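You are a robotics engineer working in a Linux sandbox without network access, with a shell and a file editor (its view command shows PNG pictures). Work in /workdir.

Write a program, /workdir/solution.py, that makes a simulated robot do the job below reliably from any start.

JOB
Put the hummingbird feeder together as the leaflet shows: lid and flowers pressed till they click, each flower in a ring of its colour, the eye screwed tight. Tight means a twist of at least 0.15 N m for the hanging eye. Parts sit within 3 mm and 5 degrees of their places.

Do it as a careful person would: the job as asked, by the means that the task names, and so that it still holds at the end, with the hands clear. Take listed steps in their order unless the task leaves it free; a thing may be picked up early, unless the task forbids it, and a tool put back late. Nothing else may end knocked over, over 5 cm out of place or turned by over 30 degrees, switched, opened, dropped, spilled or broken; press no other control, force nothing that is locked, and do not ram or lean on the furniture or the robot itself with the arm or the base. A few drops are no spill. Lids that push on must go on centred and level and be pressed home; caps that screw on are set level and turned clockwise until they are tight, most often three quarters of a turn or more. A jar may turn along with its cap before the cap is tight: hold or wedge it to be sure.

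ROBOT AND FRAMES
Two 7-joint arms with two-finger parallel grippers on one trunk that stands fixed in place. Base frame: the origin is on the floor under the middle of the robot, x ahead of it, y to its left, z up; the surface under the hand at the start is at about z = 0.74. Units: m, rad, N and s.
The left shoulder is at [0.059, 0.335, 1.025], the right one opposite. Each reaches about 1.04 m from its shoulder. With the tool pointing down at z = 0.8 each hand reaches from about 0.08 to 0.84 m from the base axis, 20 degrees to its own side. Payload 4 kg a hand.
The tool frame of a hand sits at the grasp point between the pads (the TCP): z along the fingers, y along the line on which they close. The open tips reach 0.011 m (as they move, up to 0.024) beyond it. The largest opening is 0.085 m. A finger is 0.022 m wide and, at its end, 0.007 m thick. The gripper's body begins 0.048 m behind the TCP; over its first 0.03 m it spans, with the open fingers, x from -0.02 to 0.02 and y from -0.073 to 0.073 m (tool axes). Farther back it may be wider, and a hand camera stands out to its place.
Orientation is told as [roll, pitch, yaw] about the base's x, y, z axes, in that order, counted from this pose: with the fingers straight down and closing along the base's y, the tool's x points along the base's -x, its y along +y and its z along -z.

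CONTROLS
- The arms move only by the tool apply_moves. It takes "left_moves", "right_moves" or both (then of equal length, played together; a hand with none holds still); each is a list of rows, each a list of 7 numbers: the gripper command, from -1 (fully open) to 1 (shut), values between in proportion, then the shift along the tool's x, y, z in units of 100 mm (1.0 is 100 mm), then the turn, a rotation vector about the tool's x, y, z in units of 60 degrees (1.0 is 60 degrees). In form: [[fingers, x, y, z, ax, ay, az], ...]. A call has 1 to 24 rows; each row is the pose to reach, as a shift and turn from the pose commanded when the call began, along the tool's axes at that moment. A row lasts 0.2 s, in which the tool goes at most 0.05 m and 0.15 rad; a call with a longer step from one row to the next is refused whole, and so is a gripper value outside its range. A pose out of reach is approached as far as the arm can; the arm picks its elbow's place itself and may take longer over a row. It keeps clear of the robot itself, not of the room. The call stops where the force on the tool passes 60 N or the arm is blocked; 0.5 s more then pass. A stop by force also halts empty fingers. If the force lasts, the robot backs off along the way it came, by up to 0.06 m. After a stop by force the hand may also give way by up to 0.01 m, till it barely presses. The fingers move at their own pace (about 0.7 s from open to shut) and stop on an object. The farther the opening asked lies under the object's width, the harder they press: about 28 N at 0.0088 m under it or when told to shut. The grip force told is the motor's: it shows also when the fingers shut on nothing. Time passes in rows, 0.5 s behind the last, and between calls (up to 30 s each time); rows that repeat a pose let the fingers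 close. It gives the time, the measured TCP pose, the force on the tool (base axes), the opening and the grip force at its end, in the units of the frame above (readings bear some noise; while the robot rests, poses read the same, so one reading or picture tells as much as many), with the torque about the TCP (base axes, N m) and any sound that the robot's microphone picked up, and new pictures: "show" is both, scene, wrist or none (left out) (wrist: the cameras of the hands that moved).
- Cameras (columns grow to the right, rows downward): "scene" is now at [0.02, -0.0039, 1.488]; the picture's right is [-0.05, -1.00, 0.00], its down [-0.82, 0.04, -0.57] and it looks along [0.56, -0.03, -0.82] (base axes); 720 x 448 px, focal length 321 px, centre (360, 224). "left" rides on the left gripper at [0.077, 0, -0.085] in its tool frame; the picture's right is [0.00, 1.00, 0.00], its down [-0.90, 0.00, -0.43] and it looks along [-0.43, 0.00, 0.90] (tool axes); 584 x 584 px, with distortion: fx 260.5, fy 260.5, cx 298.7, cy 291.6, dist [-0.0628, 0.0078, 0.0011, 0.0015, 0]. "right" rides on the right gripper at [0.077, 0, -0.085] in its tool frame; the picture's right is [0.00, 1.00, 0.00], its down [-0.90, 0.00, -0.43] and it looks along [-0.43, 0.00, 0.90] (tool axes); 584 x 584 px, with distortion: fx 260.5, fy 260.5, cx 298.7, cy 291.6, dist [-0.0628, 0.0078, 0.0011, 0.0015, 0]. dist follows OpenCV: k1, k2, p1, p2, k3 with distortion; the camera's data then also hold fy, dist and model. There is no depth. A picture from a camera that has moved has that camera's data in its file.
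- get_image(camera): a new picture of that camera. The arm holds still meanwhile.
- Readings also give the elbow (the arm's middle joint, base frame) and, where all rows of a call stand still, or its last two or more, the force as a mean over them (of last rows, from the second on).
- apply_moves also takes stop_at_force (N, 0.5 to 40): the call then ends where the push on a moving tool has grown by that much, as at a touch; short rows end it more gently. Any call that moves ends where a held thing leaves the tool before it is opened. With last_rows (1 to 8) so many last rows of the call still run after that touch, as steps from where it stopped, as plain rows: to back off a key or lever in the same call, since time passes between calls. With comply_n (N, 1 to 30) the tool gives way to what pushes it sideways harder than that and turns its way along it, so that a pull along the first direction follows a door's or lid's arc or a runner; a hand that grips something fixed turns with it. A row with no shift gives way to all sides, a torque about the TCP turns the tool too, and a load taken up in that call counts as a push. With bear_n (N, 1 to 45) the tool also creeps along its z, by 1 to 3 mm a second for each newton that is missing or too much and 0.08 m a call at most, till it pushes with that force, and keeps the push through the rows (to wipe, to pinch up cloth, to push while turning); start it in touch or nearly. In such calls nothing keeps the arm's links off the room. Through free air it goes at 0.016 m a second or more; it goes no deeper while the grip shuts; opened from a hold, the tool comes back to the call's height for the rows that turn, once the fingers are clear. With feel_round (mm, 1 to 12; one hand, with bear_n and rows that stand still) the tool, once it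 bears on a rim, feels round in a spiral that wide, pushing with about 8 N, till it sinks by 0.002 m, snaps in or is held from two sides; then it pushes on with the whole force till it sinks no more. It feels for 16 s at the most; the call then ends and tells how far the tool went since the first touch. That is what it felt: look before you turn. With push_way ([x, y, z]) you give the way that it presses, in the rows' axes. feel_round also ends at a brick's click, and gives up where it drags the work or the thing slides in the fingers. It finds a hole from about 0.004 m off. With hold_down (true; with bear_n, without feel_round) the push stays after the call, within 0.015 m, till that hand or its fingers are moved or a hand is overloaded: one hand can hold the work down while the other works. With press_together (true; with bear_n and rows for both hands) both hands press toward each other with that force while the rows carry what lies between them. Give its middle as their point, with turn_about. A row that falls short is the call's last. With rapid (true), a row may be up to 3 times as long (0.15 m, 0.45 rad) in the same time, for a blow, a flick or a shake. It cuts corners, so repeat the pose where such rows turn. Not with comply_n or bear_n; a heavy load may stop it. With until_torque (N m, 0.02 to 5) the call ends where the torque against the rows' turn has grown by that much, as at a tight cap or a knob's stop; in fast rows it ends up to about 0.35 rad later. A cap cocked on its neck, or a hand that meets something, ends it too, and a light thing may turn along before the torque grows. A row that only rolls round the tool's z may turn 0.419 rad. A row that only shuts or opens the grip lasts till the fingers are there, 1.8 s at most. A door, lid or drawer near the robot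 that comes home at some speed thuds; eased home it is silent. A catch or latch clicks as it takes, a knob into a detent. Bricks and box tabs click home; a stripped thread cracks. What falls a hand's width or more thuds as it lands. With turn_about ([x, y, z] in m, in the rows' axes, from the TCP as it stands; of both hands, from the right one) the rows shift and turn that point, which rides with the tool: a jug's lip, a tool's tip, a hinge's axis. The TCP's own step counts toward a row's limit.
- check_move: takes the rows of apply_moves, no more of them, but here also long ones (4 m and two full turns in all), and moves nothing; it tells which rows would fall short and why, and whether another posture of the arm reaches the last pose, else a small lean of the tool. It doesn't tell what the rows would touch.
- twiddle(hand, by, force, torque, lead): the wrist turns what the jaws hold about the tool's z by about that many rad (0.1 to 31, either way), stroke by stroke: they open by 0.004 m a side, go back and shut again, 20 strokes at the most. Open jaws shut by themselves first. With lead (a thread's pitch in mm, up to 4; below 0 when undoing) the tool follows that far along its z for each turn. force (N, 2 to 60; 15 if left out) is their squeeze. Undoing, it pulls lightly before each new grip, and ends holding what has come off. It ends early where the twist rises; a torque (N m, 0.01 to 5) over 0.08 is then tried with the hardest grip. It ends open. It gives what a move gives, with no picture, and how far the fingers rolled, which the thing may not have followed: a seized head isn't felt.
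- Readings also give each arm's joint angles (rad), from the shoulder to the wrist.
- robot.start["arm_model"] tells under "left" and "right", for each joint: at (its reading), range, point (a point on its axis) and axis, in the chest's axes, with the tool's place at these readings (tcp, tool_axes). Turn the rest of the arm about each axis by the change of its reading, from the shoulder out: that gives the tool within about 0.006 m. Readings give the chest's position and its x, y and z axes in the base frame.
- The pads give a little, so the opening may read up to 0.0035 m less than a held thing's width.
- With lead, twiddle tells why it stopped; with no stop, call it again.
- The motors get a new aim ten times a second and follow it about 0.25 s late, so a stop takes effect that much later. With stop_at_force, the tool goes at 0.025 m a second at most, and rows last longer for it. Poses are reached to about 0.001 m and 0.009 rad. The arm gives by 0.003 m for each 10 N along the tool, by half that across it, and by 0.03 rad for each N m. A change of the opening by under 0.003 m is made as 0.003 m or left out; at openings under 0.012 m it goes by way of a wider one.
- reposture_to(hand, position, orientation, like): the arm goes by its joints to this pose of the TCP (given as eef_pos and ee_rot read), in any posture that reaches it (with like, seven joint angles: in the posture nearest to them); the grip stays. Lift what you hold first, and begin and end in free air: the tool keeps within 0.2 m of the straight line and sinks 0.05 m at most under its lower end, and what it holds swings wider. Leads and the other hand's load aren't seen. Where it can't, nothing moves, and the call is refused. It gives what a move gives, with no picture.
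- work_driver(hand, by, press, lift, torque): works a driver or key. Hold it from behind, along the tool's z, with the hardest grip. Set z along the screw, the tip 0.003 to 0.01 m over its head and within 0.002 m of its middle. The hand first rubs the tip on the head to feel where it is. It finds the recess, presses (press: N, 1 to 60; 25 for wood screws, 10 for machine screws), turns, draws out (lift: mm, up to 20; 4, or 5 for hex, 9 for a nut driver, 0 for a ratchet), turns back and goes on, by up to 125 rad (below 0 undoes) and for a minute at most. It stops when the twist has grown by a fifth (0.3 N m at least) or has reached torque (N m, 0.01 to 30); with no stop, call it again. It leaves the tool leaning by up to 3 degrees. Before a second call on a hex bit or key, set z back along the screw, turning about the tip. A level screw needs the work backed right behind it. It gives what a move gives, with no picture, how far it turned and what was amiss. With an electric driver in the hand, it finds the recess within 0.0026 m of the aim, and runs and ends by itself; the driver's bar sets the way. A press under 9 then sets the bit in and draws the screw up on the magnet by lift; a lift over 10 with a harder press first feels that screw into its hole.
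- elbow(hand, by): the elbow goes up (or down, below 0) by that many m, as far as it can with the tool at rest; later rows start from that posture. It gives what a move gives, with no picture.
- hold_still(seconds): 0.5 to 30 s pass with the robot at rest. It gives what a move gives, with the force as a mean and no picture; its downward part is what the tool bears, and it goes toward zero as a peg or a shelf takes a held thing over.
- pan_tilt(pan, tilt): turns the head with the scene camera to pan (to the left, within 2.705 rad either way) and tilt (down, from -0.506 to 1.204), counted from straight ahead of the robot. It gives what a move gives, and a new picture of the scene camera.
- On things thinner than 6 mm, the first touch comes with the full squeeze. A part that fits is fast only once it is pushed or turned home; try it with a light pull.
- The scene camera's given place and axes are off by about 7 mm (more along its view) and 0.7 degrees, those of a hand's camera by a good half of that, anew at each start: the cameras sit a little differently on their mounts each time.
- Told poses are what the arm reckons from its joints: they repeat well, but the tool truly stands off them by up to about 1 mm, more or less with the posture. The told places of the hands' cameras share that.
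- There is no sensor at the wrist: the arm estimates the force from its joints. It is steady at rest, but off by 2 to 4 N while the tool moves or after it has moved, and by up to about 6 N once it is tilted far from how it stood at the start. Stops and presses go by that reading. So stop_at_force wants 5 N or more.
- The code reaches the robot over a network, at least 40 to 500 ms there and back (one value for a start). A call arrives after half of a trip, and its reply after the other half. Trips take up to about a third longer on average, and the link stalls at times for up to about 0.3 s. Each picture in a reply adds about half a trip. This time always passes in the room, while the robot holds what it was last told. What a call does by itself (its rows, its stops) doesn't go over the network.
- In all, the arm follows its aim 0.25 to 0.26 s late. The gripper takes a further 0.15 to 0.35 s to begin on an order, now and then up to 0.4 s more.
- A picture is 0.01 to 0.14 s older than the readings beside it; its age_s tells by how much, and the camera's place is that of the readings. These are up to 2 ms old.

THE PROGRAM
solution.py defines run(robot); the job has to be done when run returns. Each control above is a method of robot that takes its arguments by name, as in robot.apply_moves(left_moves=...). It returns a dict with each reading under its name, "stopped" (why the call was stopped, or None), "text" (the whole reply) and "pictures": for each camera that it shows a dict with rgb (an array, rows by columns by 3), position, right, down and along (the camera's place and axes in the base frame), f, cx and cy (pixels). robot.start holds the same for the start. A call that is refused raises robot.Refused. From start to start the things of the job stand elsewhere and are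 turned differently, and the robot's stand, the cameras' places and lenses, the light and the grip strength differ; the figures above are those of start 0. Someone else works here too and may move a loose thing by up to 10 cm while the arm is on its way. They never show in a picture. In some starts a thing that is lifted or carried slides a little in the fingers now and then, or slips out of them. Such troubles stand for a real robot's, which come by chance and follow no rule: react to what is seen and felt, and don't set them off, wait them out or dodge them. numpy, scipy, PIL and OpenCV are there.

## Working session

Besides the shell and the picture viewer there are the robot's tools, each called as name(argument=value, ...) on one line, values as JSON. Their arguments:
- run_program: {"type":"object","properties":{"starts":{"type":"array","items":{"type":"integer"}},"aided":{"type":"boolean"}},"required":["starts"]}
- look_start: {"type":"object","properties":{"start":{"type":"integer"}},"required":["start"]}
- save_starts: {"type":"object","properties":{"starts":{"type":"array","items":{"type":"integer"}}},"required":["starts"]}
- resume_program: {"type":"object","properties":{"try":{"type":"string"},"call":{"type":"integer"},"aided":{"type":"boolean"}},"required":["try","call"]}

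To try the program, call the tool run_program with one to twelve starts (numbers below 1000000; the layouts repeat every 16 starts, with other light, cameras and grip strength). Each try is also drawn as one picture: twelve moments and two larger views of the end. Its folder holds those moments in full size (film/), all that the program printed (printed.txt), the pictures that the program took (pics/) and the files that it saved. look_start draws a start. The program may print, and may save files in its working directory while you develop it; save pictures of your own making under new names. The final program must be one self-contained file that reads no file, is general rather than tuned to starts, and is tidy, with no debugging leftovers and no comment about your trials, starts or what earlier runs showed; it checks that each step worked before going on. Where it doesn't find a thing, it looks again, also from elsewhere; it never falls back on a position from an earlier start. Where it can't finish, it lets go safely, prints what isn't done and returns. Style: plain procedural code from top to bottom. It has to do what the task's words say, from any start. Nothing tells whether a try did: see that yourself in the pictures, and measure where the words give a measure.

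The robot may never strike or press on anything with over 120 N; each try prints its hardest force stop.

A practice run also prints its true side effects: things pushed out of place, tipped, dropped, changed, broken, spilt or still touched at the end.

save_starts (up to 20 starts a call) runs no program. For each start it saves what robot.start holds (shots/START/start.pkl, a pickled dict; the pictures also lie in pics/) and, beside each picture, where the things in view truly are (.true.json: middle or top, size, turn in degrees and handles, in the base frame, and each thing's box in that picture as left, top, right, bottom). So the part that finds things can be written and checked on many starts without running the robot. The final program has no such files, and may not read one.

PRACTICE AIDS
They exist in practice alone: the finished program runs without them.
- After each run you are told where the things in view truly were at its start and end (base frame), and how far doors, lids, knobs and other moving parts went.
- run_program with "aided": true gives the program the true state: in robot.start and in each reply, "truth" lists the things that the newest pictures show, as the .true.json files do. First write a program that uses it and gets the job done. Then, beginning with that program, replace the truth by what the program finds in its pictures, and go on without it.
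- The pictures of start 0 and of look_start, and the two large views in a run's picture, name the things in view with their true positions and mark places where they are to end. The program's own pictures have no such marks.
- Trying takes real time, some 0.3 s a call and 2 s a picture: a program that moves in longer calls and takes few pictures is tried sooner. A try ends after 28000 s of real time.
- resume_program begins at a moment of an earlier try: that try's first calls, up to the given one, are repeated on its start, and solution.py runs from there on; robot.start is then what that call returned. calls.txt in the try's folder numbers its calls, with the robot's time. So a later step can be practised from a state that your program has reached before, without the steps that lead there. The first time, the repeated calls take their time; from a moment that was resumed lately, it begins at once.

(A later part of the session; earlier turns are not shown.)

```bash
cd /workdir && cat src/30*.py
```

```text
# ---------------------------------------------------------------- arms

def shoulder(hand):
    return np.array([0.059, 0.335 * SIDE[hand], 1.025])


def outward(hand, point):
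    return bearing_of(point - shoulder(hand))


def shoulder_to_wrist(hand, pose):
    return apply(pose, [0, 0, -WRIST_TO_TCP]) - shoulder(hand)


def nearer_hand(point):
    return "left" if point[1] > -0.02 else "right"


def zyz_angles(rotations):
    return np.stack([np.arctan2(rotations[:, 1, 2], rotations[:, 0, 2]),
                     np.arccos(np.clip(rotations[:, 2, 2], -1, 1)),
                     np.arctan2(rotations[:, 2, 1], -rotations[:, 2, 0])], axis=1)


def postures(hand, pose):
    """Joint angles that reach the pose, for several swings of the elbow, with a cost for each: infinite where the
    pose is out of reach. The wrist always bends the same way, since it can't be flipped over with a load."""
    swings = np.radians([5, 15, 25, 35, 45, 55])
    line = shoulder_to_wrist(hand, pose)
    span = norm(line)
    if not 0.27 < span < REACH:
        return np.zeros((len(swings), 7)), np.full(len(swings), np.inf)
    along = line / span
    across = np.cross(UP, along) / norm(along[:2])
    to_elbow = (UPPER_ARM ** 2 - FOREARM ** 2 + span ** 2) / (2 * span)
    bulge = np.outer(np.cos(swings), np.cross(along, across)) + np.outer(np.sin(swings), SIDE[hand] * across)
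    elbows = to_elbow * along + np.sqrt(UPPER_ARM ** 2 - to_elbow ** 2) * bulge
    upper, fore, hinge = elbows / UPPER_ARM, (line - elbows) / FOREARM, np.cross(bulge, along)
    at_shoulder = zyz_angles(np.stack([np.cross(hinge, upper), hinge, upper], axis=2))
    at_elbow = np.arccos(np.sum(upper * fore, axis=1))
    at_wrist = zyz_angles(np.stack([np.cross(hinge, fore), hinge, fore], axis=1) @ pose[:3, :3] * [-1, -1, 1])
    side = SIDE[hand]
    joints = np.column_stack([at_shoulder, at_elbow, at_wrist]) * [-side, 1, side, 1, side, 1, side]
    spare = (JOINT_LIMITS - np.abs(joints)).min(axis=1)
    off_trunk = norm((shoulder(hand) + np.linspace(elbows, line, 4))[..., :2], axis=2).min(axis=0)
    cost = (np.maximum(0.7 - spare, 0) * 4 + np.maximum(0.6 - joints[:, 5], 0) * 3 + np.abs(swings - 0.4) * 0.5
            + max(span - 0.66, 0) * 15 + np.maximum(0.28 - off_trunk, 0) * 25 + max(-0.45 - side * line[1], 0) * 15)
    return joints, np.where((spare > 0.15) & (off_trunk > 0.18), cost, np.inf)


def lifted(hand, pose):
    """The pose at travelling height, drawn in or pushed out as far as the arm needs there."""
    pose = shifted(pose, max(TRAVEL_Z - pose[2, 3], 0) * UP)
    line = shoulder_to_wrist(hand, pose)
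    level = np.sqrt(np.clip(line @ line, 0.32 ** 2, 0.68 ** 2) - line[2] ** 2)
    return shifted(pose, (level - norm(line[:2])) * heading(bearing_of(line)))


def best_posture(hand, poses):
    """The cost of passing through the poses in one posture, and that posture's joint angles at the first."""
    joints, costs = zip(*(postures(hand, pose) for pose in poses))
    total = np.mean(costs, axis=0) + 0.3 * np.ptp(joints, axis=0).max(axis=1) ** 2
    return total.min(), joints[0][total.argmin()]


def effort(hand, *poses):
    """The cost of coming down from travelling height through the poses; infinite if the arm can't."""
    return best_posture(hand, [lifted(hand, poses[0]), *poses])[0]


def pose_of(hand):
    pose = frame(bot.reply[hand + "_eef_pos"])
    pose[:3, :3] = Rotation.from_euler("xyz", bot.reply[hand + "_ee_rot"]).as_matrix() @ TOOL_DOWN
    return pose


def width_of(hand):
    return bot.reply[hand + "_gripper_width"]


def call(control, **arguments):
    """Works a control of the robot, and notices when a held part is lost."""
    bot.reply = getattr(bot.robot, control)(**arguments)
    bot.sounds += str(bot.reply.get("heard", ""))
    if bot.reply["stopped"]:
        bot.aim = {hand: pose_of(hand) for hand in HANDS}
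    for hand, held in bot.held.items():
        if held and width_of(hand) < held.width / 2:
            bot.held[hand] = None
            raise Trouble(f"the {held.kind} slipped out of the {hand} hand")
    return bot.reply


def play(hand, steps, **options):
    """Plays rows given as (shift, rotation vector) in the tool's axes. Returns why they stopped, if they did."""
    fingers = 1 - 2 * bot.opening[hand] / FULL_OPENING
    rows = [[float(v) for v in (fingers, *(shift * 10), *(turn / np.radians(60)))] for shift, turn in steps]
    return call("apply_moves", **{hand + "_moves": rows}, **options)["stopped"]


def rest(hand, rows=1, **options):
    return play(hand, [(np.zeros(3), np.zeros(3))] * rows, **options)


def move(hand, target, step=0.04, swing=0.14, **options):
    """Moves the tool in a straight line. Returns why it stopped early, if it did."""
    while True:
        way = inv(bot.aim[hand]) @ target
        shift, turn = way[:3, 3], rotvec_of(way)
        count = int(max(norm(shift) / step, norm(turn) / swing)) + 1
        shares = np.minimum(np.arange(1, min(count + 1, 24) + 1) / count, 1)
        stopped = play(hand, [(shift * share, turn * share) for share in shares], **options)
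        aim = bot.aim[hand] @ frame(shift * shares[-1], turn * shares[-1])
        gap = inv(aim) @ pose_of(hand)
        # Rows count from the commanded pose, which isn't told: it is tracked, and drawn toward the measured one.
        astray = stopped or norm(gap[:3, 3]) > 0.003 or norm(rotvec_of(gap)) > 0.03
        bot.aim[hand] = pose_of(hand) if astray else aim @ frame(gap[:3, 3] / 4, rotvec_of(gap) / 4)
        if stopped or shares[-1] == 1:
            return stopped


def off_by(hand, target):
    gap = inv(target) @ pose_of(hand)
    return max(norm(gap[:3, 3]), 0.05 * norm(rotvec_of(gap)))


def go(hand, target, tolerance=0.004, **options):
    """Moves through free air, and makes sure that the tool has arrived."""
    for _ in range(3):
        if move(hand, target, **options):
            raise Trouble(f"the {hand} hand was stopped: {bot.reply['stopped']}")
        if off_by(hand, target) < tolerance:
            return
    if off_by(hand, target) > 0.004:
        raise Trouble(f"the {hand} hand fell short")


def set_opening(hand, opening):
    if bot.opening[hand] != min(opening, FULL_OPENING):
        bot.opening[hand] = min(opening, FULL_OPENING)
        rest(hand, 2)


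def rise(hand):
    here = pose_of(hand)
    if here[2, 3] < CARRY_Z - 0.015:
        move(hand, shifted(here, (CARRY_Z - here[2, 3]) * UP))


def straight_way(hand, target):
    """Poses on a straight line to the target that the arm can follow, turning either way round; None if it can't."""
    here = pose_of(hand)
    short = wrapped(2 * np.arctan2(*Rotation.from_matrix((target @ inv(here))[:3, :3]).as_quat()[2:]))
    tipping = rotvec_of(inv(frame(rotvec=short * UP) @ here) @ target)
    for turn in (short, short - np.copysign(2 * np.pi, short)):
        change = np.append((target - here)[:3, 3], turn * UP)
        way = [nudged(here, share * change) @ frame(rotvec=share * tipping) for share in np.arange(1, 19) / 18]
        joints, costs = zip(*(postures(hand, pose) for pose in way))
        now = np.broadcast_to(bot.reply[hand + "_joint angles"], joints[0].shape)
        smooth = np.abs(np.diff([now, *joints], axis=0)).max(axis=(0, 2)) < 1
        if np.any(smooth & np.isfinite(np.sum(costs, axis=0))):
            return way[5::6] if abs(turn) > 2.5 else way[-1:]
    return None


def carry_to(hand, target):
    """Carries a load along a straight line, on which it stays upright and low. Returns whether it has arrived."""
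    for pose in straight_way(hand, target) or []:
        if move(hand, pose) or off_by(hand, pose) > 0.01:
            break
    return off_by(hand, target) < 0.01


def swing_to(hand, poses):
    """Brings the arm over the first of the poses, in a posture that suits them all. Returns whether it found a way."""
    via = lifted(hand, poses[0])
    cost, joints = best_posture(hand, [via, *poses])
    if not np.isfinite(cost):
        return False
    if pose_of(hand)[2, 3] < TRAVEL_Z - 0.01:
        move(hand, lifted(hand, pose_of(hand)))
    orientation = Rotation.from_matrix(via[:3, :3] @ TOOL_DOWN).as_euler("xyz")
    try:
        call("reposture_to", hand=hand, position=via[:3, 3].tolist(), orientation=orientation.tolist(),
             like=joints.tolist())
    except bot.robot.Refused:
        return False
    bot.aim[hand] = pose_of(hand)
    return not bot.reply["stopped"]


def park(hand):
    """Takes an empty hand out of the way of the other."""
    place = tool_pose([0.27, 0.48 * SIDE[hand], 1.08], 0.35 * SIDE[hand], 0)
    if off_by(hand, place) > 0.02:
        rise(hand)
        swing_to(hand, [place])
        go(hand, place)


def travel_easiest(hand, ways, alone=True):
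    """Of several ways, each an extra cost and a list of poses, takes the easiest that the arm finds, as far as its
    first pose, which lies above the things on the table. Returns that way's poses."""
    if alone:
        park(OTHER[hand])
    rise(hand)
    costs = [extra + effort(hand, *poses) for extra, poses in ways]
    ways = [ways[index][1] for index in np.argsort(costs)[:4] if np.isfinite(costs[index])]
    at_ease = [tool_pose([0.42, 0.2 * SIDE[hand], TRAVEL_Z], 0, 0)]
    for poses in ways + [at_ease] + ways:
        if bot.held[hand] and carry_to(hand, poses[0]) or swing_to(hand, poses):
            go(hand, poses[0])
            if poses is not at_ease:
                return poses
    raise Trouble(f"the {hand} arm finds no way there")


def travel(hand, *poses, alone=True):
    travel_easiest(hand, [(0, poses)], alone)
```

```bash
cd /workdir && cat src/40*.py src/45*.py
```

```text
# ---------------------------------------------------------------- pictures

def view_from(picture, mount, hidden):
    """A picture with its camera. Colours are put on a scale that spreads out the highlights and the shadows;
    a fourth channel is 0 where the convex pieces in `hidden` cover the picture."""
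    told = frame(picture["position"])
    told[:3, :3] = Rotation.from_matrix(np.column_stack([picture[k] for k in ("right", "down", "along")])).as_matrix()
    view = SimpleNamespace(told=told, pose=told @ mount, dist=picture["dist"],
                           focal=np.array([picture["f"], picture["fy"]]),
                           middle=np.array([picture["cx"], picture["cy"]]))
    rgb = cv2.GaussianBlur(picture["rgb"].astype(np.float32), (0, 0), 0.6)
    free = np.ones(rgb.shape[:2], np.uint8)
    for piece in hidden:
        cv2.fillConvexPoly(free, cv2.convexHull(project(view, piece).astype(np.int32)), 0)
    view.image = np.dstack([np.log((rgb + 10) / (290 - rgb)), cv2.erode(free, np.ones((13, 13)))]).astype(np.float32)
    return view


def unmasked(view):
    return SimpleNamespace(**{**vars(view), "image": np.maximum(view.image, np.float32([-9, -9, -9, 1]))})


def look(hand):
    tool = pose_of(hand)
    hidden = [apply(tool, box) for box in box_points(hand_boxes(width_of(hand))[:7], 3)]
    if bot.held[hand]:
        hidden += [apply(tool @ bot.held[hand].pose, piece) for piece in SHAPES[bot.held[hand].kind]]
    return view_from(bot.robot.get_image(camera=hand)["pictures"][hand], bot.mount[hand], hidden)


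def project(view, points):
    local = apply(inv(view.pose), points)
    depth = np.maximum(local[..., 2], 0.3 * norm(local, axis=-1))
    x, y = local[..., 0] / depth, local[..., 1] / depth
    k1, k2, p1, p2, k3 = view.dist
    r2 = x * x + y * y
    radial = 1 + r2 * (k1 + r2 * (k2 + r2 * k3))
    bent = [x * radial + 2 * p1 * x * y + p2 * (r2 + 2 * x * x), y * radial + 2 * p2 * x * y + p1 * (r2 + 2 * y * y)]
    return np.stack(bent, axis=-1) * view.focal + view.middle


def sample(image, pixels):
    flat = pixels.astype(np.float32).reshape(-1, pixels.shape[-2], 2)
    return cv2.remap(image, flat, None, cv2.INTER_LINEAR).reshape(*pixels.shape[:-1], -1)


def grid(middle, count, pitch):
    """A level square of points around the middle, x along the columns and y along the rows."""
    steps = np.arange(-count, count + 1) * pitch
    return middle + np.stack(np.meshgrid(steps, steps, [0.0]), axis=-1)[:, :, 0]


def on_level(view, points, level):
    """Where the camera's lines of sight through the points meet that height."""
    eye = view.pose[:3, 3]
    return eye + (points - eye) * ((level - eye[2]) / (points[..., 2:] - eye[2]))


def tones(view, middle, count, pitch):
    """The picture as seen from above on a level, with maps from 0 to 1 of the parts' colours.
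    Colours are judged against those of the table top nearby, which evens out light and exposure."""
    below = grid(np.append(view.pose[:2, 3], TABLE), 30, 0.008)
    table = sample(view.image, project(view, below)).reshape(-1, 4)
    table = table[(table[:, 3] > 0.9) & (table[:, 0] < table[:, 1] - 0.05)]
    if len(table) < 100:
        raise Trouble("the table top isn't in view")
    points = grid(middle, count, pitch)
    image = sample(view.image, project(view, points))
    seen = image[..., 3] > 0.99
    red, light, blue = np.moveaxis(image[..., :3] - np.median(table[:, :3], axis=0), 2, 0)
    warm, yellow = red - light, light - blue
    hue = yellow - 0.7 * warm
    plain = (seen & (np.abs(warm) < 0.2) & (np.abs(yellow) < 0.25) & (np.abs(light + 0.2) < 0.9)).astype(np.float32)
    box = (int(0.08 / pitch),) * 2
    light = light - cv2.blur(light * plain, box) / (cv2.blur(plain, box) + 0.02)

    def ramp(value, threshold, width):
        return np.clip((value - threshold) / width + 0.5, 0, 1) * seen

    bright = ramp(light, 0.55, 0.4) * ramp(-warm, -0.8, 0.2)
    return {"points": points, "seen": seen.astype(np.float32), "table": plain, "hue": hue, "light": light,
            "red": ramp(warm - 0.7 * yellow, 0.75, 0.4),
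            "yellow": ramp(hue, 0.2, 0.2),
            "white": bright * ramp(-yellow, -0.18, 0.15),
            "bright": np.maximum(bright, ramp(hue, 0.2, 0.2)),
            "dark": ramp(-light, 0.45, 0.7) * ramp(-warm, -0.75, 0.2),
            "black": ramp(1.5 * warm - light, 0.95, 0.5) * ramp(-warm, -0.6, 0.2) * ramp(-yellow, -0.25, 0.15)}


def ring_mean(values, seen, inner, outer):
    """For each pixel, the mean of the values that are seen in a ring round it; radii in pixels."""
    radius = norm(grid(np.zeros(3), int(outer), 1.0), axis=2)
    ring = ((inner <= radius) & (radius <= outer)).astype(np.float32)
    total, count = (cv2.filter2D(image, -1, ring / ring.sum(), borderType=cv2.BORDER_CONSTANT)
                    for image in (values, seen))
    return total / np.maximum(count, 0.65)


def spot_large(view, kind):
    """The place of the dish, lid or perch on the table, and how clearly it shows: about 1 at best."""
    tone, height, inner, outer = LARGE[kind]
    pitch = 0.002
    maps = tones(view, np.append(view.pose[:2, 3], TABLE + height), 190, pitch)
    score = ring_mean(maps[tone], maps["seen"], inner / pitch, outer / pitch)
    score -= ring_mean(maps[tone], maps["seen"], outer / pitch + 2, outer / pitch + 6)
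    best = np.unravel_index(score.argmax(), score.shape)
    return maps["points"][best] - height * UP, score[best]


def spot_small(view):
    """The flowers, spacers, moats and eyes that the picture seems to show, as (kind, rough middle)."""
    pitch = 0.001
    maps = tones(view, np.append(view.pose[:2, 3], TABLE + 0.016), 300, pitch)
    found = []
    for tone, thinnest in (("bright", 3), ("yellow", 3), ("white", 7), ("black", 7), ("red", 7)):
        mask = cv2.morphologyEx((maps[tone] > 0.5).astype(np.uint8), cv2.MORPH_OPEN,
                                cv2.getStructuringElement(cv2.MORPH_ELLIPSE, (thinnest, thinnest)))
        for outline in cv2.findContours(mask, cv2.RETR_LIST, cv2.CHAIN_APPROX_NONE)[0]:
            (column, row), radius = cv2.minEnclosingCircle(outline)
            area = -cv2.contourArea(outline, oriented=True)
            if not 4 < radius < 42 or area < 1.1 * radius ** 2:
                continue
            around = np.array([column, row]) + (radius + 5) * heading(np.linspace(0, 2 * np.pi, 36))[None, :, :2]
            outside = {name: sample(maps[name], around).mean() for name in ("seen", "table", "red", "white", "light")}
            within = cv2.fillPoly(np.zeros_like(mask), [outline], 1) > 0
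            inside = {name: maps[name][within].mean() for name in ("hue", "dark", "light")}
            inside["hole"] = hole_area(maps, column, row)
            kind = small_kind(tone, radius, area, inside, outside)
            if kind and outside["seen"] > 0.85:
                found.append((kind, maps["points"][int(row), int(column)]))
    return found


def hole_area(maps, column, row):
    """How many pixels near that one are as dark as a hole. A flower has only a small dot; a thumb nut, which
    looks much like it, has a bore."""
    return np.sum(cv2.getRectSubPix(maps["light"], (13, 13), (column, row)) < -0.5)


def small_kind(tone, radius, area, inside, outside):
    """What a patch of colour may be, from its size in mm and from what lies in it and round it."""
    if tone == "red":
        return "moat" if radius > 24 and outside["table"] > 0.4 else None
    if tone == "black":
        return "spacer" if radius < 27 and inside["light"] < -1.1 and outside["table"] > 0.6 else None
    if outside["white"] > 0.4 or area < 330 or inside["hue"] < -0.55:
        return None
    if radius > 18 and inside["dark"] > 0.1 and inside["hue"] > 0:
        return "eye" if radius < 32 and outside["table"] + outside["red"] > 0.3 else None
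    distinct = inside["hue"] > 0.4 or inside["light"] - outside["light"] > 1.05 or area > 2.25 * radius ** 2
    return flower_of(inside["hue"]) if distinct and radius < 23 and inside["hole"] < BORE else None


def flower_of(hue):
    return "yellow flower" if hue > -0.07 else "white flower"


def round_centre(view, guess, inner, outer, search):
    """The common centre of the round edges between two radii, on the level of the guess, whatever their colours.
    Also tells for what share of the way round the clearest of them shows."""
    pixel = norm(guess - view.pose[:3, 3]) / view.focal[0]
    pitch = pixel / 2
    count = int((outer + search) / pitch) + 12
    flat = sample(view.image, project(view, grid(guess, count, pitch)))
    radii = np.arange(inner, outer + pixel / 2, 0.8 * pixel)
    spokes = radii[:, None, None] * heading(np.linspace(0, 2 * np.pi, 40, endpoint=False))[:, :2] / pitch
    centre = np.zeros(3)
    for steps, step in ((int(search / pixel) + 1, pixel), (3, pixel / 3), (3, pixel / 9)):
        centres = grid(centre, steps, step).reshape(-1, 3)
        rings = sample(flat, (count + centres[:, None, None, :2] / pitch + spokes).reshape(len(centres), -1, 2))
        rings = rings.reshape(len(centres), len(radii), -1, 4)
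        slopes = np.diff(rings[..., :3], axis=1) * (np.minimum(rings[:, 1:, :, 3:], rings[:, :-1, :, 3:]) > 0.99)
        slopes /= np.sqrt(np.einsum("...c,...c", slopes, slopes)[..., None] + 0.25 ** 2)
        agreement = np.sum(slopes.mean(axis=2) ** 2, axis=2)
        best = agreement.sum(axis=1).argmax()
        centre = centres[best]
    return guess + centre, np.sqrt(agreement[best].max())


# ---------------------------------------------------------------- measuring

def misses(pose, sightings):
    """By how many pixels a part in that pose misses its sightings, each a (view, point on the part, pixel)."""
    return np.array([project(view, apply(pose, point)) - pixel for view, point, pixel in sightings])


def adjusted(pose, sightings, leeway):
    """The pose that best explains the sightings, given how far it may shift along and turn about x, y and z."""
    def errors(shares):
        return np.append(misses(nudged(pose, shares * leeway), sightings), 0.3 * shares)

    return nudged(pose, least_squares(errors, np.zeros(6), loss="soft_l1", f_scale=0.5).x * leeway)


def sighting(view, pose, mark, offset=(0, 0, 0), search=0.005):
    """A round mark of a part that is roughly in that pose, and how clearly it shows."""
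    height, inner, outer = mark
    point = offset + height * UP
    centre, clarity = round_centre(view, apply(pose, point), inner, outer, search)
    return (view, point, project(view, centre)), clarity


def rough_lid(view, level):
    """The pose of a level lid at that height, up to a sixth of a turn, from the pattern of its rings or flowers."""
    pitch = 0.002
    maps = tones(view, np.append(view.pose[:2, 3], level + RING[0]), 140, pitch)
    red, seen = maps["red"], maps["seen"]
    ports = np.minimum(ring_mean(seen - red, seen, 2, 4.5), ring_mean(red, seen, 8, 10))
    best, pose = 0, None
    for turn in np.arange(0, SIXTH, 0.035):
        pattern = np.zeros((61, 61), np.float32)
        columns, rows, _ = np.rint(30 + ports_of(frame(rotvec=turn * UP), 0) / pitch).astype(int).T
        pattern[rows, columns] = 1
        score = cv2.filter2D(ports, -1, pattern, borderType=cv2.BORDER_CONSTANT)
        if score.max() > best:
            best, pose = score.max(), frame(maps["points"].reshape(-1, 3)[score.argmax()] - RING[0] * UP, turn * UP)
    if best < 2:
        raise Trouble("the lid isn't in view")
    return pose


def is_covered(view, top):
    """Whether a flower's head seems to lie round that point: it is bright farther out than a ring of the lid is."""
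    circles = top + np.array([0.0075, 0.011, 0.02])[:, None, None] * heading(ALL_ROUND)
    inner, edge, outer = sample(view.image, project(view, circles))[..., 1]
    return np.mean(edge > (np.percentile(inner, 80) + np.percentile(outer, 30)) / 2) > 0.5


def port_sightings(view, lid):
    """For each port that shows: the sighting of its ring, or of the dot of the flower that sits in it."""
    found = {}
    for port, offset in enumerate(ports_of(np.eye(4), 0)):
        foot = offset + (FLOWER["seat"] - PARTS["lid"].seat) * UP
        seen, clarity = sighting(view, lid, RING, offset)
        if clarity < 0.8 and is_covered(view, apply(lid, foot + DOT[0] * UP)):
            seen, clarity = sighting(view, lid, DOT, foot)
        if clarity > 0.68:
            found[port] = seen
    return found


def measure_lid(views, level, leeway):
    """The lid's pose with its x toward a yellow ring, and for each port that shows whether a flower sits in it."""
    lid = rough_lid(views[0], level)
    for _ in range(2):
        ports = [pair for view in views for pair in port_sightings(view, lid).items()]
        if len(ports) < 3:
            raise Trouble("too few of the lid's ports are in view")
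        lid = adjusted(lid, [seen for _, seen in ports], leeway)
    ports = [(port, seen) for port, seen in ports if norm(misses(lid, [seen])) < 2]
    hues, filled = ([], []), {}
    for port, (view, point, _) in ports:
        colours = sample(view.image, project(view, apply(lid, point + 0.008 * heading(ALL_ROUND)))[None])[0]
        hues[port % 2].append(np.median(colours[:, 1] - colours[:, 2]))
        filled[port] = point[2] > RING[0]
    if len(filled) < 3 or not all(hues):
        raise Trouble("too few of the lid's ports are in view")
    first = int(np.mean(hues[1]) > np.mean(hues[0]))
    return lid @ frame(rotvec=first * SIXTH * UP), {(port - first) % 6: full for port, full in filled.items()}


def measure_feeder(*views):
    """Brings the feeder's pose up to date. Returns, for each port that shows, whether it is filled."""
    lid, filled = measure_lid(views, TABLE + PARTS["lid"].seat, np.array([0.02, 0.02, 0, 0, 0, 0.3]))
    thirds = int(np.rint(bearing_of((inv(lid) @ bot.feeder)[:3, 0]) / THIRD))
    bot.feeder = lid @ frame(rotvec=thirds * THIRD * UP)
    return {(port - 2 * thirds) % 6: full for port, full in filled.items()}


def measure_dish(view):
    place, clarity = spot_large(view, "dish")
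    if clarity < 0.4:
        raise Trouble("the dish isn't in view")
    height, inner, outer = DISH_RIM
    return frame(round_centre(view, place + height * UP, inner, outer, 0.006)[0] - height * UP)


def measure_round(views, kind, pose, leeway):
    """The pose of an upright part from the round edges on its top; None if they don't show in every view."""
    seen, clarities = zip(*(sighting(view, pose, PARTS[kind].mark, search=0.008) for view in views))
    pose = adjusted(pose, seen, leeway)
    return pose if min(clarities) > 0.5 and np.abs(misses(pose, seen)).max() < 2.5 else None


def spokes(view, perch):
    """The bearing of one of the three spokes of the perch, and how clearly they show: about 0.7 at best."""
    angles = np.radians(np.arange(0, 360, 0.5))
    along = np.linspace(0.032, 0.088, 15)[:, None, None] * heading(angles) + perch[:3, 3] + 0.003 * UP
    on, left, right = (sample(view.image, project(view, along + side * heading(angles + np.pi / 2)))
                       for side in (0, 0.004, -0.004))
    seen = np.minimum(np.minimum(left, right), on)[..., 3] > 0.99
    ridge = np.minimum(norm((on - left)[..., :3], axis=2), norm((on - right)[..., :3], axis=2)) * seen
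    score = np.minimum(ridge, 0.8).reshape(len(along), 3, -1).mean(axis=(0, 1))
    near = score.argmax() + np.arange(-8, 9)
    weights = np.maximum(score[near % len(score)] - score.max() / 2, 1e-9)
    return np.radians(0.5) * np.average(near, weights=weights), score.max()


def measure_perch(views, place):
    """The pose of the perch near the place, with its x along a spoke; None if it doesn't show there."""
    pose = measure_round(views, "perch", frame(place), ANY_SHIFT)
    if pose is None:
        return None
    bearing, clarity = spokes(views[0], pose)
    return pose @ frame(rotvec=bearing * UP) if clarity > 0.4 else None


def silhouette(view, points, kind, pose):
    """The part in that pose as the view would show it, drawn on a level grid of points."""
    canvas = np.zeros(points.shape[:2], np.float32)
    corner, pitch = points[0, 0], points[0, 1, 0] - points[0, 0, 0]
    for piece in SHAPES[kind]:
        pixels = (on_level(view, apply(pose, piece), corner[2]) - corner)[:, :2] / pitch
        cv2.fillConvexPoly(canvas, cv2.convexHull(np.rint(pixels * 16).astype(np.int32)), 1.0, shift=4)
    return canvas


def likeness(evidence, kind, pose, search=0):
    """How well the part's silhouettes match the evidence of the views, at shifts of up to so many pixels."""
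    size = 0.012 + np.ptp(np.vstack(SHAPES[kind]), axis=0).max() * 0.6
    total = 0
    for view, points, shown in evidence:
        corner, pitch = points[0, 0], points[0, 1, 0] - points[0, 0, 0]
        half = int(size / pitch)
        middle = (on_level(view, middle_of(kind, pose), corner[2]) - corner)[:2] / pitch
        column, row = np.clip(np.rint(middle), half + search, len(points) - half - search - 1).astype(int)
        drawn = silhouette(view, points[row - half:row + half + 1, column - half:column + half + 1], kind, pose)
        half += search
        total += cv2.matchTemplate(shown[row - half:row + half + 1, column - half:column + half + 1], drawn,
                                   cv2.TM_CCOEFF_NORMED)
    return total / len(evidence)


def evidence_of(views, kind, place, pitch):
    """For each view: a level grid round the place, and how much each point of it looks like the part."""
    maps = [tones(view, place, int(0.095 / pitch), pitch) for view in views]
    return [(view, tone["points"], np.float32(tone[PARTS[kind].tone] + (tone["seen"] - tone["table"]) / 2))
            for view, tone in zip(views, maps)]


def refined(evidence, kind, pose, leeway):
    """The pose nearby whose silhouettes match best, and how well: 1 at best."""
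    steps = np.diag(leeway)[np.flatnonzero(leeway)]
    best = minimize(lambda shares: -likeness(evidence, kind, nudged(pose, shares @ steps)).max(), np.zeros(len(steps)),
                    method="Nelder-Mead", options={"initial_simplex": np.eye(len(steps) + 1, len(steps)),
                                                   "xatol": 0.05, "fatol": 0.002, "maxfev": 150})
    return nudged(pose, best.x @ steps), -best.fun


def match_small(views, kind, place):
    """How a small part near the place rests, if it is of that kind: its pose and how well that matches.
    A part that stands upright has to show the round mark on its top."""
    pitch, search = 0.001, 24
    rough = evidence_of(views, kind, np.append(place[:2], TABLE + 0.016), pitch)
    fine = evidence_of(views, kind, np.append(place[:2], TABLE + 0.016), pitch / 2)
    fits = []
    for tilt in PARTS[kind].rests:
        round_only = tilt % 180 == 0 and kind != "eye"
        starts = []
        for turn, level in product([0] if round_only else ALL_ROUND, TABLE + np.array([0, 0.012, 0.024, 0.036])):
            pose = resting(kind, np.append(place[:2], level), np.radians(tilt), turn)
            score = likeness(rough, kind, pose, search)
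            row, column = np.unravel_index(score.argmax(), score.shape)
            starts.append((score.max(), shifted(pose, pitch * np.array([column - search, row - search, 0]))))
        leeway = np.array([0.002, 0.002, 0.004, 0, 0, 0 if round_only else 0.12])
        pose, score = refined(fine, kind, max(starts, key=lambda start: start[0])[1], leeway)
        if tilt == 0 and PARTS[kind].mark:
            marked = measure_round(views, kind, pose, ANY_SHIFT)
            if marked is not None and marked[2, 3] > TABLE - 0.0035:
                pose, score = marked, likeness(fine, kind, marked).max() + 0.08
            else:
                score -= 0.08
        above = points_of(kind, pose)[:, 2].min() - TABLE
        if above < 0.003 and (tilt > 0 or not PARTS[kind].mark):
            pose, score = refined(fine, kind, shifted(pose, -above * UP), leeway * [1, 1, 0, 1, 1, 1])
        fits.append((pose, score - 0.03 * (above > 0.007)))
    return max(fits, key=lambda fit: fit[1])


def match_eye(views):
    """The pose of the eye if it stands on the rod, else None."""
    seat = frame(np.append(bot.feeder[:2, 3], TABLE + PARTS["eye"].seat))
    evidence = evidence_of(views, "eye", middle_of("eye", seat), 0.0005)
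    pose = max((seat @ frame(rotvec=turn * UP) for turn in ALL_ROUND[:12]),
               key=lambda pose: likeness(evidence, "eye", pose).max())
    pose, score = refined(evidence, "eye", pose, np.array([0.001, 0.001, 0.003, 0, 0, 0.15]))
    return pose if score > 0.6 else None
```

```bash
cd /workdir && cat src/50*.py src/60*.py
```

```text
# ---------------------------------------------------------------- finding the parts

def calibrate(hand, lid):
    """Works out how the hand's camera truly sits on its mount, from pictures of the lid taken from all round."""
    middle, views, sightings, first = lid[:3, 3], [], [], None
    for turn, lean, higher, back, left in ((-1.4, 0.68, 0, 0.1, 0), (-1.4, 0.1, 0, -0.04, 0), (-0.5, 0.3, 0.13, 0, 0.1),
                                           (0, 0.68, 0, 0, 0), (0, 0.68, 0, 0.1, -0.1), (0.5, 0.3, 0.13, 0.1, 0),
                                           (1.4, 0.1, 0, -0.04, 0), (1.4, 0.68, 0, 0.1, 0)):
        ways = [(6 * abs(off), [camera_over(middle, LOOKING_Z + higher,
                                            tool_pose(middle, outward(hand, middle) + turn + off, lean), back, left)])
                for off in np.arange(-1.2, 1.3, 0.3)]
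        if min(effort(hand, *poses) for _, poses in ways) < 8:
            travel_easiest(hand, ways)
            set_opening(hand, FULL_OPENING)
            views.append(look(hand))
            own = rough_lid(views[-1], middle[2])
            first = own if first is None else first
            own = own @ frame(rotvec=np.rint(bearing_of((inv(own) @ first)[:3, 0]) / SIXTH) * SIXTH * UP)
            sightings += port_sightings(views[-1], own).values()
    if len(sightings) < 20:
        raise Trouble(f"the {hand} camera saw too little of the lid")
    leeway = np.array([0.02, 0.02, 0.001, 0.005, 0.005, 0.1] + 3 * [0.005] + 3 * [0.006])

    def errors(shares):
        change = shares * leeway
        for view in views:
            view.pose = view.told @ frame(change[6:9], change[9:])
        return np.append(misses(nudged(first, change[:6]), sightings), 0.5 * shares)

    shares = least_squares(errors, np.zeros(12), loss="soft_l1", f_scale=0.7).x
    if np.percentile(np.abs(errors(shares)), 90) > 1.3:
        raise Trouble(f"the lid didn't lie still for the {hand} camera")
    bot.mount[hand] = frame(*(shares * leeway)[6:].reshape(2, 3))
    bot.calibrated.append(hand)


def to_do():
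    return list((Counter(STEPS) - Counter(kind for kind, _ in bot.fitted)).elements())


def loose(kind, pose, doubt=0.0):
    """A part that isn't fitted yet. The doubt is how far from above it the camera was that placed it."""
    return SimpleNamespace(kind=kind, pose=pose, doubt=doubt)


def known(kind):
    return [thing for thing in bot.things if thing.kind == kind]


def forget(*things):
    bot.things = [other for other in bot.things if all(other is not thing for thing in things)]


def family(kind):
    return "bright" if kind in FLOWERS + ("eye",) else kind


def is_spurious(view, kind, place):
    """Whether a small thing that seems to be there is in truth a piece of the feeder or of a large part.
    What lies on the feeder is only believed from straight above it."""
    on_lid = frame(on_level(view, place, LID_TOP + 0.005))
    if bot.fitted and apart(on_lid, bot.feeder) < 0.085:
        ports = ports_of(bot.feeder, 0)[list(bot.ports)]
        return (apart(view.pose, bot.feeder) > 0.03 or apart(on_lid, bot.feeder) < 0.022
                or any(apart(on_lid, frame(port)) < 0.008 for port in ports))
    return any(apart(thing.pose, frame(place)) < LARGE[thing.kind][3] + 0.008
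               for thing in bot.things if thing.kind in LARGE and (thing.kind != "perch" or kind == "spacer"))


def note(view):
    """Adds the small parts that the picture shows to those known. The view from most nearly above counts."""
    for kind, place in spot_small(view):
        if kind in to_do() and not is_spurious(view, kind, place):
            seen = loose(kind, resting(kind, np.append(place[:2], TABLE)), apart(view.pose, frame(place)))
            twins = [thing for thing in bot.things if family(thing.kind) == family(kind)
                     and norm((middle_of(thing.kind, thing.pose) - place)[:2]) < 0.024]
            if all(seen.doubt < twin.doubt for twin in twins):
                forget(*twins)
                bot.things.append(seen)


def survey(wide=False):
    """Looks over the table from above, and notes afresh where the feeder and the loose parts are."""
    spots = [(0.42, -0.2), (0.64, -0.2), (0.64, 0.1), (0.64, 0.36), (0.42, 0.36), (0.42, 0.1)]
    if wide:
        spots = [(0.28, -0.1), (0.36, -0.4), (0.66, -0.42), (0.53, -0.1), (0.72, -0.1),
                 (0.72, 0.22), (0.66, 0.48), (0.36, 0.48), (0.53, 0.22), (0.28, 0.22)]
    views = []
    for spot in spots:
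        point = np.append(spot, TABLE)
        hand = nearer_hand(point)
        ways = [(abs(turn), [camera_over(point, TABLE + 0.36, tool_pose(point, turn, 0.35))]) for turn in (0, -1, 1)]
        travel_easiest(hand, ways)
        set_opening(hand, FULL_OPENING)
        views.append(look(hand))
    bot.things = []
    for kind in LARGE:
        (place, clarity), view = max(((spot_large(view, kind), view) for view in views), key=lambda seen: seen[0][1])
        if clarity > 0.3 and (kind in to_do() or not bot.fitted):
            bot.things.append(loose(kind, frame(place)))
        if clarity > 0.3 and kind == "lid" and not known("dish"):
            place = on_level(view, place + RING[0] * UP, LID_TOP)
            if apart(frame(place), bot.feeder) > 0.02:
                bot.feeder = shifted(bot.feeder, (place - bot.feeder[:3, 3]) * [1, 1, 0])
    for view in views:
        note(view)
    bot.surveyed = True


def close_views(point):
    """Two close pictures of the point: from straight above, and at a slant."""
    hand = nearer_hand(point) if nearer_hand(point) in bot.calibrated else bot.calibrated[0]
    ways = []
    for turn, lean, slant in product(np.arange(-1.2, 1.3, 0.4), (0.45, FULL_LEAN),
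                                     ((0.14, 0), (0.06, 0.13), (0.06, -0.13))):
        pose = tool_pose(point, outward(hand, point) + turn, lean)
        ways.append((abs(turn) + lean + 5 * abs(slant[1]),
                     [camera_over(point, LOOKING_Z, pose, *slant), camera_over(point, LOOKING_Z, pose)]))
    _, above = travel_easiest(hand, ways)
    set_opening(hand, FULL_OPENING)
    view = look(hand)
    go(hand, above)
    return look(hand), view


def examine_large(views, thing):
    """The pose of the dish, lid or perch; None if it isn't under the camera, and then its place is corrected."""
    place, clarity = spot_large(views[0], thing.kind)
    if clarity < 0.3:
        raise Trouble(f"the {thing.kind} isn't where it was")
    thing.pose = frame(place)
    if apart(thing.pose, views[0].pose) > 0.025:
        return None
    if thing.kind == "dish":
        return measure_dish(views[0])
    if thing.kind == "lid":
        return measure_lid(views, TABLE, ANY_POSE)[0]
    return measure_perch(views, place)


def is_built_in(kind, pose):
    """Whether a small part in that pose would be inside the feeder, and so can't be a loose one."""
    middle = frame(middle_of(kind, pose))
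    sunk = apart(middle, bot.feeder) < 0.07 and points_of(kind, pose)[:, 2].min() < LID_TOP - 0.006
    return bool(bot.fitted) and (sunk or any(apart(middle, bot.feeder @ other) < 0.014 for _, other in bot.fitted))


def examine_small(views, thing):
    """The pose of a small part, whose kind may be corrected; None if no loose part is there."""
    kinds = [kind for kind in dict.fromkeys(to_do()) if family(kind) == family(thing.kind)]
    fits = [(*match_small(views, kind, middle_of(thing.kind, thing.pose)), kind) for kind in kinds]
    pose, score, kind = max(fits, key=lambda fit: fit[1])
    if score < 0.72 or is_built_in(kind, pose):
        return None
    if kind in FLOWERS:
        head = tones(views[0], apply(pose, 0.016 * UP), 45, 0.001)
        kind = flower_of(np.median(head["hue"][39:52, 39:52]))
        if hole_area(head, 45, 45) >= BORE:
            return None
    thing.kind = kind
    return pose


def examine(thing):
    """Measures a loose part from close by. Returns whether it is there."""
    for _ in range(3):
        views = close_views(middle_of(thing.kind, thing.pose))
        pose = (examine_large if thing.kind in LARGE else examine_small)(views, thing)
        if pose is not None or thing.kind not in LARGE:
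            break
    if pose is None:
        forget(thing)
    else:
        above = points_of(thing.kind, pose)[:, 2].min() - TABLE
        amid_table = tones(views[0], middle_of(thing.kind, pose), 45, 0.001)["table"][20:71, 20:71].mean() > 0.35
        on_table = abs(above) < (0.008 if amid_table else 0.0025)
        thing.pose, thing.doubt = shifted(pose, -above * on_table * UP), 0
    note(views[0])
    return pose is not None


def find(kind):
    """A loose part of that kind, measured from close by. Where none is known, the table is searched again."""
    def drawback(thing):
        missed = sum(apart(thing.pose, pose) < 0.025 for pose in bot.missed)
        return apart(thing.pose, bot.feeder) + 0.2 * missed + (thing.kind != kind)

    tried = []
    for search in ("known", "near", "wide"):
        if search != "known":
            survey(wide=search == "wide")
        while True:
            likely = [thing for thing in bot.things
                      if (thing.kind == kind or search == "wide" and family(thing.kind) == family(kind))
                      and all(apart(thing.pose, pose) > 0.02 for pose in tried)
                      and norm(thing.pose[:2, 3] - shoulder(nearer_hand(thing.pose[:3, 3]))[:2]) < 0.88]
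            if not likely:
                break
            thing = min(likely, key=drawback)
            tried.append(thing.pose)
            if examine(thing) and thing.kind == kind:
                return thing
    raise Trouble(f"no {kind} is to be seen")


def look_at_feeder():
    """Measures the feeder from close by and notes what its ports hold. Returns the pictures."""
    for _ in range(3):
        views = close_views(bot.feeder[:3, 3])
        bot.ports = measure_feeder(views[0])
        if apart(views[0].pose, bot.feeder) < 0.02:
            bot.fitted = [(kind, pose) for kind, pose in bot.fitted
                          if kind not in FLOWERS or bot.ports.get(port_at(pose), True)]
            note(views[0])
            return views
    raise Trouble("the feeder doesn't stay put")


def find_on_feeder(kind):
    """The pose of a part of that kind that shows in or near its seat but isn't counted as fitted; else None."""
    views = look_at_feeder()
    seat = frame(np.append(bot.feeder[:2, 3], TABLE + PARTS[kind].seat))
    if kind in FLOWERS:
        counted = [port_at(pose) for fitted, pose in bot.fitted if fitted == kind]
        ports = [port for port, full in bot.ports.items() if full and FLOWERS[port % 2] == kind and port not in counted]
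        return frame(ports_of(seat @ frame(rotvec=rotvec_of(bot.feeder)), 0)[ports[0]]) if ports else None
    if kind == "lid":
        return bot.feeder if measure_lid(views, seat[2, 3], ANY_POSE)[0][2, 3] > seat[2, 3] - 0.01 else None
    if kind == "eye":
        return match_eye(views)
    pose = measure_perch(views, seat[:3, 3]) if kind == "perch" else measure_round(views, kind, seat, ANY_SHIFT)
    return pose if pose is not None and apart(pose, seat) < 0.005 and pose[2, 3] > seat[2, 3] - 0.008 else None


# ---------------------------------------------------------------- planning

def grip_pose(kind, bearing, lean):
    """The tool's pose in the part's own frame, for taking it by its upper end."""
    part = PARTS[kind]
    inset = 0.009 * np.sin(lean)
    pose = tool_pose(np.zeros(3), bearing, lean)
    on_axis = apply(pose, [-inset, 0, finger_reach(part.width)])
    return shifted(pose, (part.corner + (0.011 - inset) * np.sin(lean)) * UP - on_axis)


def tips_on(point, bearing, lean, opening):
    """The tool's pose with the lowest edge of the finger tips at the point."""
    tool = tool_pose(np.zeros(3), bearing, lean)
    return shifted(tool, point - apply(tool, [-0.011 * np.sign(lean), 0, finger_reach(opening)]))


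def foot_grips(thing, height, width):
    """Poses of the tool in the part's own frame for taking it by its lower end, each with an extra cost."""
    point, axis = apply(thing.pose, height * UP), thing.pose[:3, 2]
    lowest = points_of(thing.kind, thing.pose)[:, 2].min()
    for bearing, lean, roll in product(ALL_ROUND if axis[2] < -0.9 else [bearing_of(-axis)],
                                       (0, 0.3, -0.3), (0, 0.25, -0.25)):
        tool = tool_pose(np.zeros(3), bearing, lean)
        tool = frame(rotvec=roll * heading(bearing)) @ tool
        tool = shifted(tool, point - apply(tool, (finger_reach(width) - 0.007) * UP))
        short = max(lowest + 0.0025 - hand_points(tool, width + GAPE)[:, 2].min(), 0)
        yield 3 * abs(lean) + 8 * abs(roll), inv(thing.pose) @ shifted(tool, short * UP)


def seats_of(kind):
    """The poses in which a part of that kind would sit right, at any turn that it may have."""
    places = [bot.feeder[:3, 3]]
    if kind in FLOWERS:
        places = [place for port, place in enumerate(ports_of(bot.feeder, 0))
                  if FLOWERS[port % 2] == kind and not bot.ports.get(port)]
    turns = bearing_of(bot.feeder[:3, 0]) + (SIXTH / 2 + THIRD * np.arange(3) if kind == "perch" else ALL_ROUND)
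    return [frame(np.append(place[:2], TABLE + PARTS[kind].seat), turn * UP) for place, turn in product(places, turns)]


def obstacles(but=None):
    """Points on the loose parts, on the feeder as far as it is built, and on the bounds of the work area."""
    points = [points_of(thing.kind, thing.pose) for thing in bot.things if thing is not but]
    points.append(points_of("dish", shifted(bot.feeder, -PARTS["lid"].seat * UP)))
    points += [points_of(kind, bot.feeder @ pose) for kind, pose in bot.fitted]
    return np.vstack(points + bot.bounds)


def work_area():
    """Points on a fence round the parts: what stands beyond them and to their sides isn't known."""
    places = np.array([thing.pose[:2, 3] for thing in bot.things])
    (far, left), right = places.max(axis=0), places[:, 1].min()
    return np.array([[(far + 0.03 + 0.55 * height, left - step, TABLE + height),
                      (far - step / 2, left + 0.09, TABLE + height),
                      (far - step / 2, right - 0.12, TABLE + height)]
                     for height, step in product(np.arange(0.02, 0.16, 0.012), np.arange(0, 1, 0.012))]).reshape(-1, 3)


def way_to(kind, tool):
    """The poses that the tool passes through to put a part in its seat; for the eye, a stroke of the wrist too."""
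    turns = (0, np.pi / 2, np.pi) if kind == "eye" else (0,)
    return [shifted(tool, max(0.92 - tool[2, 3], 0) * UP)] + [tool @ frame(rotvec=turn * UP) for turn in turns]


def strain(hand, way, opening, *groups, floor=TABLE):
    """The cost of coming straight down to a pose: hard postures count, and near misses of the groups of points."""
    cost, pose = effort(hand, *way), way[1]
    if not np.isfinite(cost) or hand_points(pose, opening)[:, 2].min() < floor + 0.0005:
        return np.inf
    cost += 4 * max(0.05 - SIDE[hand] * pose[1, 3], 0) + abs(pose[2, 0]) * (1 - np.cos(bearing_of(pose[:3, 0])))
    for points in groups:
        gap = min(clearance(shifted(pose, height * UP), opening, points) for height in (0, 0.02, 0.04, 0.07))
        cost += 25 * max(1 - gap / 0.008, 0) ** 2
    return cost


def best_seat(hand, kind, grip):
    """The least cost of putting a part that is held so into a seat, and that seat."""
    around = obstacles()
    return min(((strain(hand, way_to(kind, seat @ grip), PARTS[kind].width + RELEASE, around), seat)
                for seat in seats_of(kind)), key=lambda option: option[0], default=(np.inf, None))


def seat_costs(kind):
    """For each hand and lean of the grip, the cost of seating the part. The cost has a limit, since a part that
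    can't be seated as it is held can be put down nearer and taken again."""
    return {(hand, lean): min(best_seat(hand, kind, grip_pose(kind, PARTS[kind].bearings[0], lean))[0], 40)
            + 2 * (FULL_LEAN - lean)
            for hand, lean in product(bot.calibrated, (0,) if kind == "eye" else (FULL_LEAN, 0.35, 0))}


def plan_pick(thing, onward, stays=False):
    """The hand, grip and width for picking the part up, and whether it must then be passed to the other hand.
    A part that stays is in its seat already, and is only taken to be turned."""
    kind, part = thing.kind, PARTS[thing.kind]
    rests = getattr(part, "rests", {0: None})
    by_foot = rests[min(rests, key=lambda tilt: abs(np.radians(tilt) - tilt_of(thing.pose)))]
    if by_foot:
        width = by_foot[1]
        options = [(extra + min(cost for (taker, _), cost in onward.items() if taker != hand), hand, grip)
                   for hand in HANDS for extra, grip in foot_grips(thing, *by_foot)]
    else:
        width = part.width
        grips = [(cost, hand, grip_pose(kind, bearing, lean))
                 for (hand, lean), cost in onward.items() for bearing in part.bearings]
        options = [(cost + 10 * abs((thing.pose @ grip)[2, 1]), hand, grip) for cost, hand, grip in grips]
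    around, itself = obstacles(but=thing), points_of(kind, thing.pose)
    costs = [cost + strain(hand, way_to(kind if stays else None, thing.pose @ grip), width + GAPE, around, itself,
                           floor=itself[:, 2].min()) for cost, hand, grip in options]
    if not np.isfinite(min(costs)):
        raise Trouble(f"the {kind} is out of reach")
    _, hand, grip = options[np.argmin(costs)]
    return hand, grip, width, bool(by_foot)


def drawn_back(tool):
    return tool @ frame([0, 0, -0.09])


def effort_aloft(hand, tool):
    """The cost of a pose in the air between the arms, reached along the tool's own axis."""
    if hand_points(drawn_back(tool), 0.04)[:, 2].min() < ROD_TOP + 0.03:
        return np.inf
    return effort(hand, drawn_back(tool), tool)


def plan_pass(giver, onward):
    """Where in the air the part is passed on, and the grip with which the other hand takes it."""
    taker, held = OTHER[giver], bot.held[giver]
    part = PARTS[held.kind]
    offers = []
    for x, swing, slope, spin in product((0.45, 0.55), (0, -0.5, 0.5), (0.6, 0.9, 1.2, 1.5), ALL_ROUND[::2]):
        offer = frame([x, 0, TRAVEL_Z], swing * UP) @ frame(rotvec=(-SIDE[taker] * slope, 0, 0)) @ frame(rotvec=spin * UP)
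        offers.append((effort_aloft(giver, offer @ inv(held.pose)), offer))
    giver_points = hand_points(inv(held.pose), width_of(giver))
    grips = []
    for (hand, lean), bearing in product(onward, part.bearings):
        if hand == taker:
            grip = grip_pose(held.kind, bearing, lean)
            gap = clearance(grip, part.width + GAPE, giver_points)
            crossed = abs((held.pose @ grip)[1, 1])
            grips.append((onward[hand, lean] + 25 * max(1 - gap / 0.008, 0) ** 2 + 5 * crossed, grip))
    offers = [(cost + 4 * (straight_way(giver, drawn_back(offer @ inv(held.pose))) is None), offer)
              for cost, offer in sorted(offers, key=lambda offer: offer[0])[:60]]
    options = [(cost + extra + effort_aloft(taker, offer @ grip), offer, grip)
               for cost, offer in offers for extra, grip in sorted(grips, key=lambda grip: grip[0])[:6]]
    cost, offer, grip = min(options, key=lambda option: option[0])
    if not np.isfinite(cost):
        raise Trouble(f"the {held.kind} can't be passed to the {taker} hand")
    return offer, grip
```

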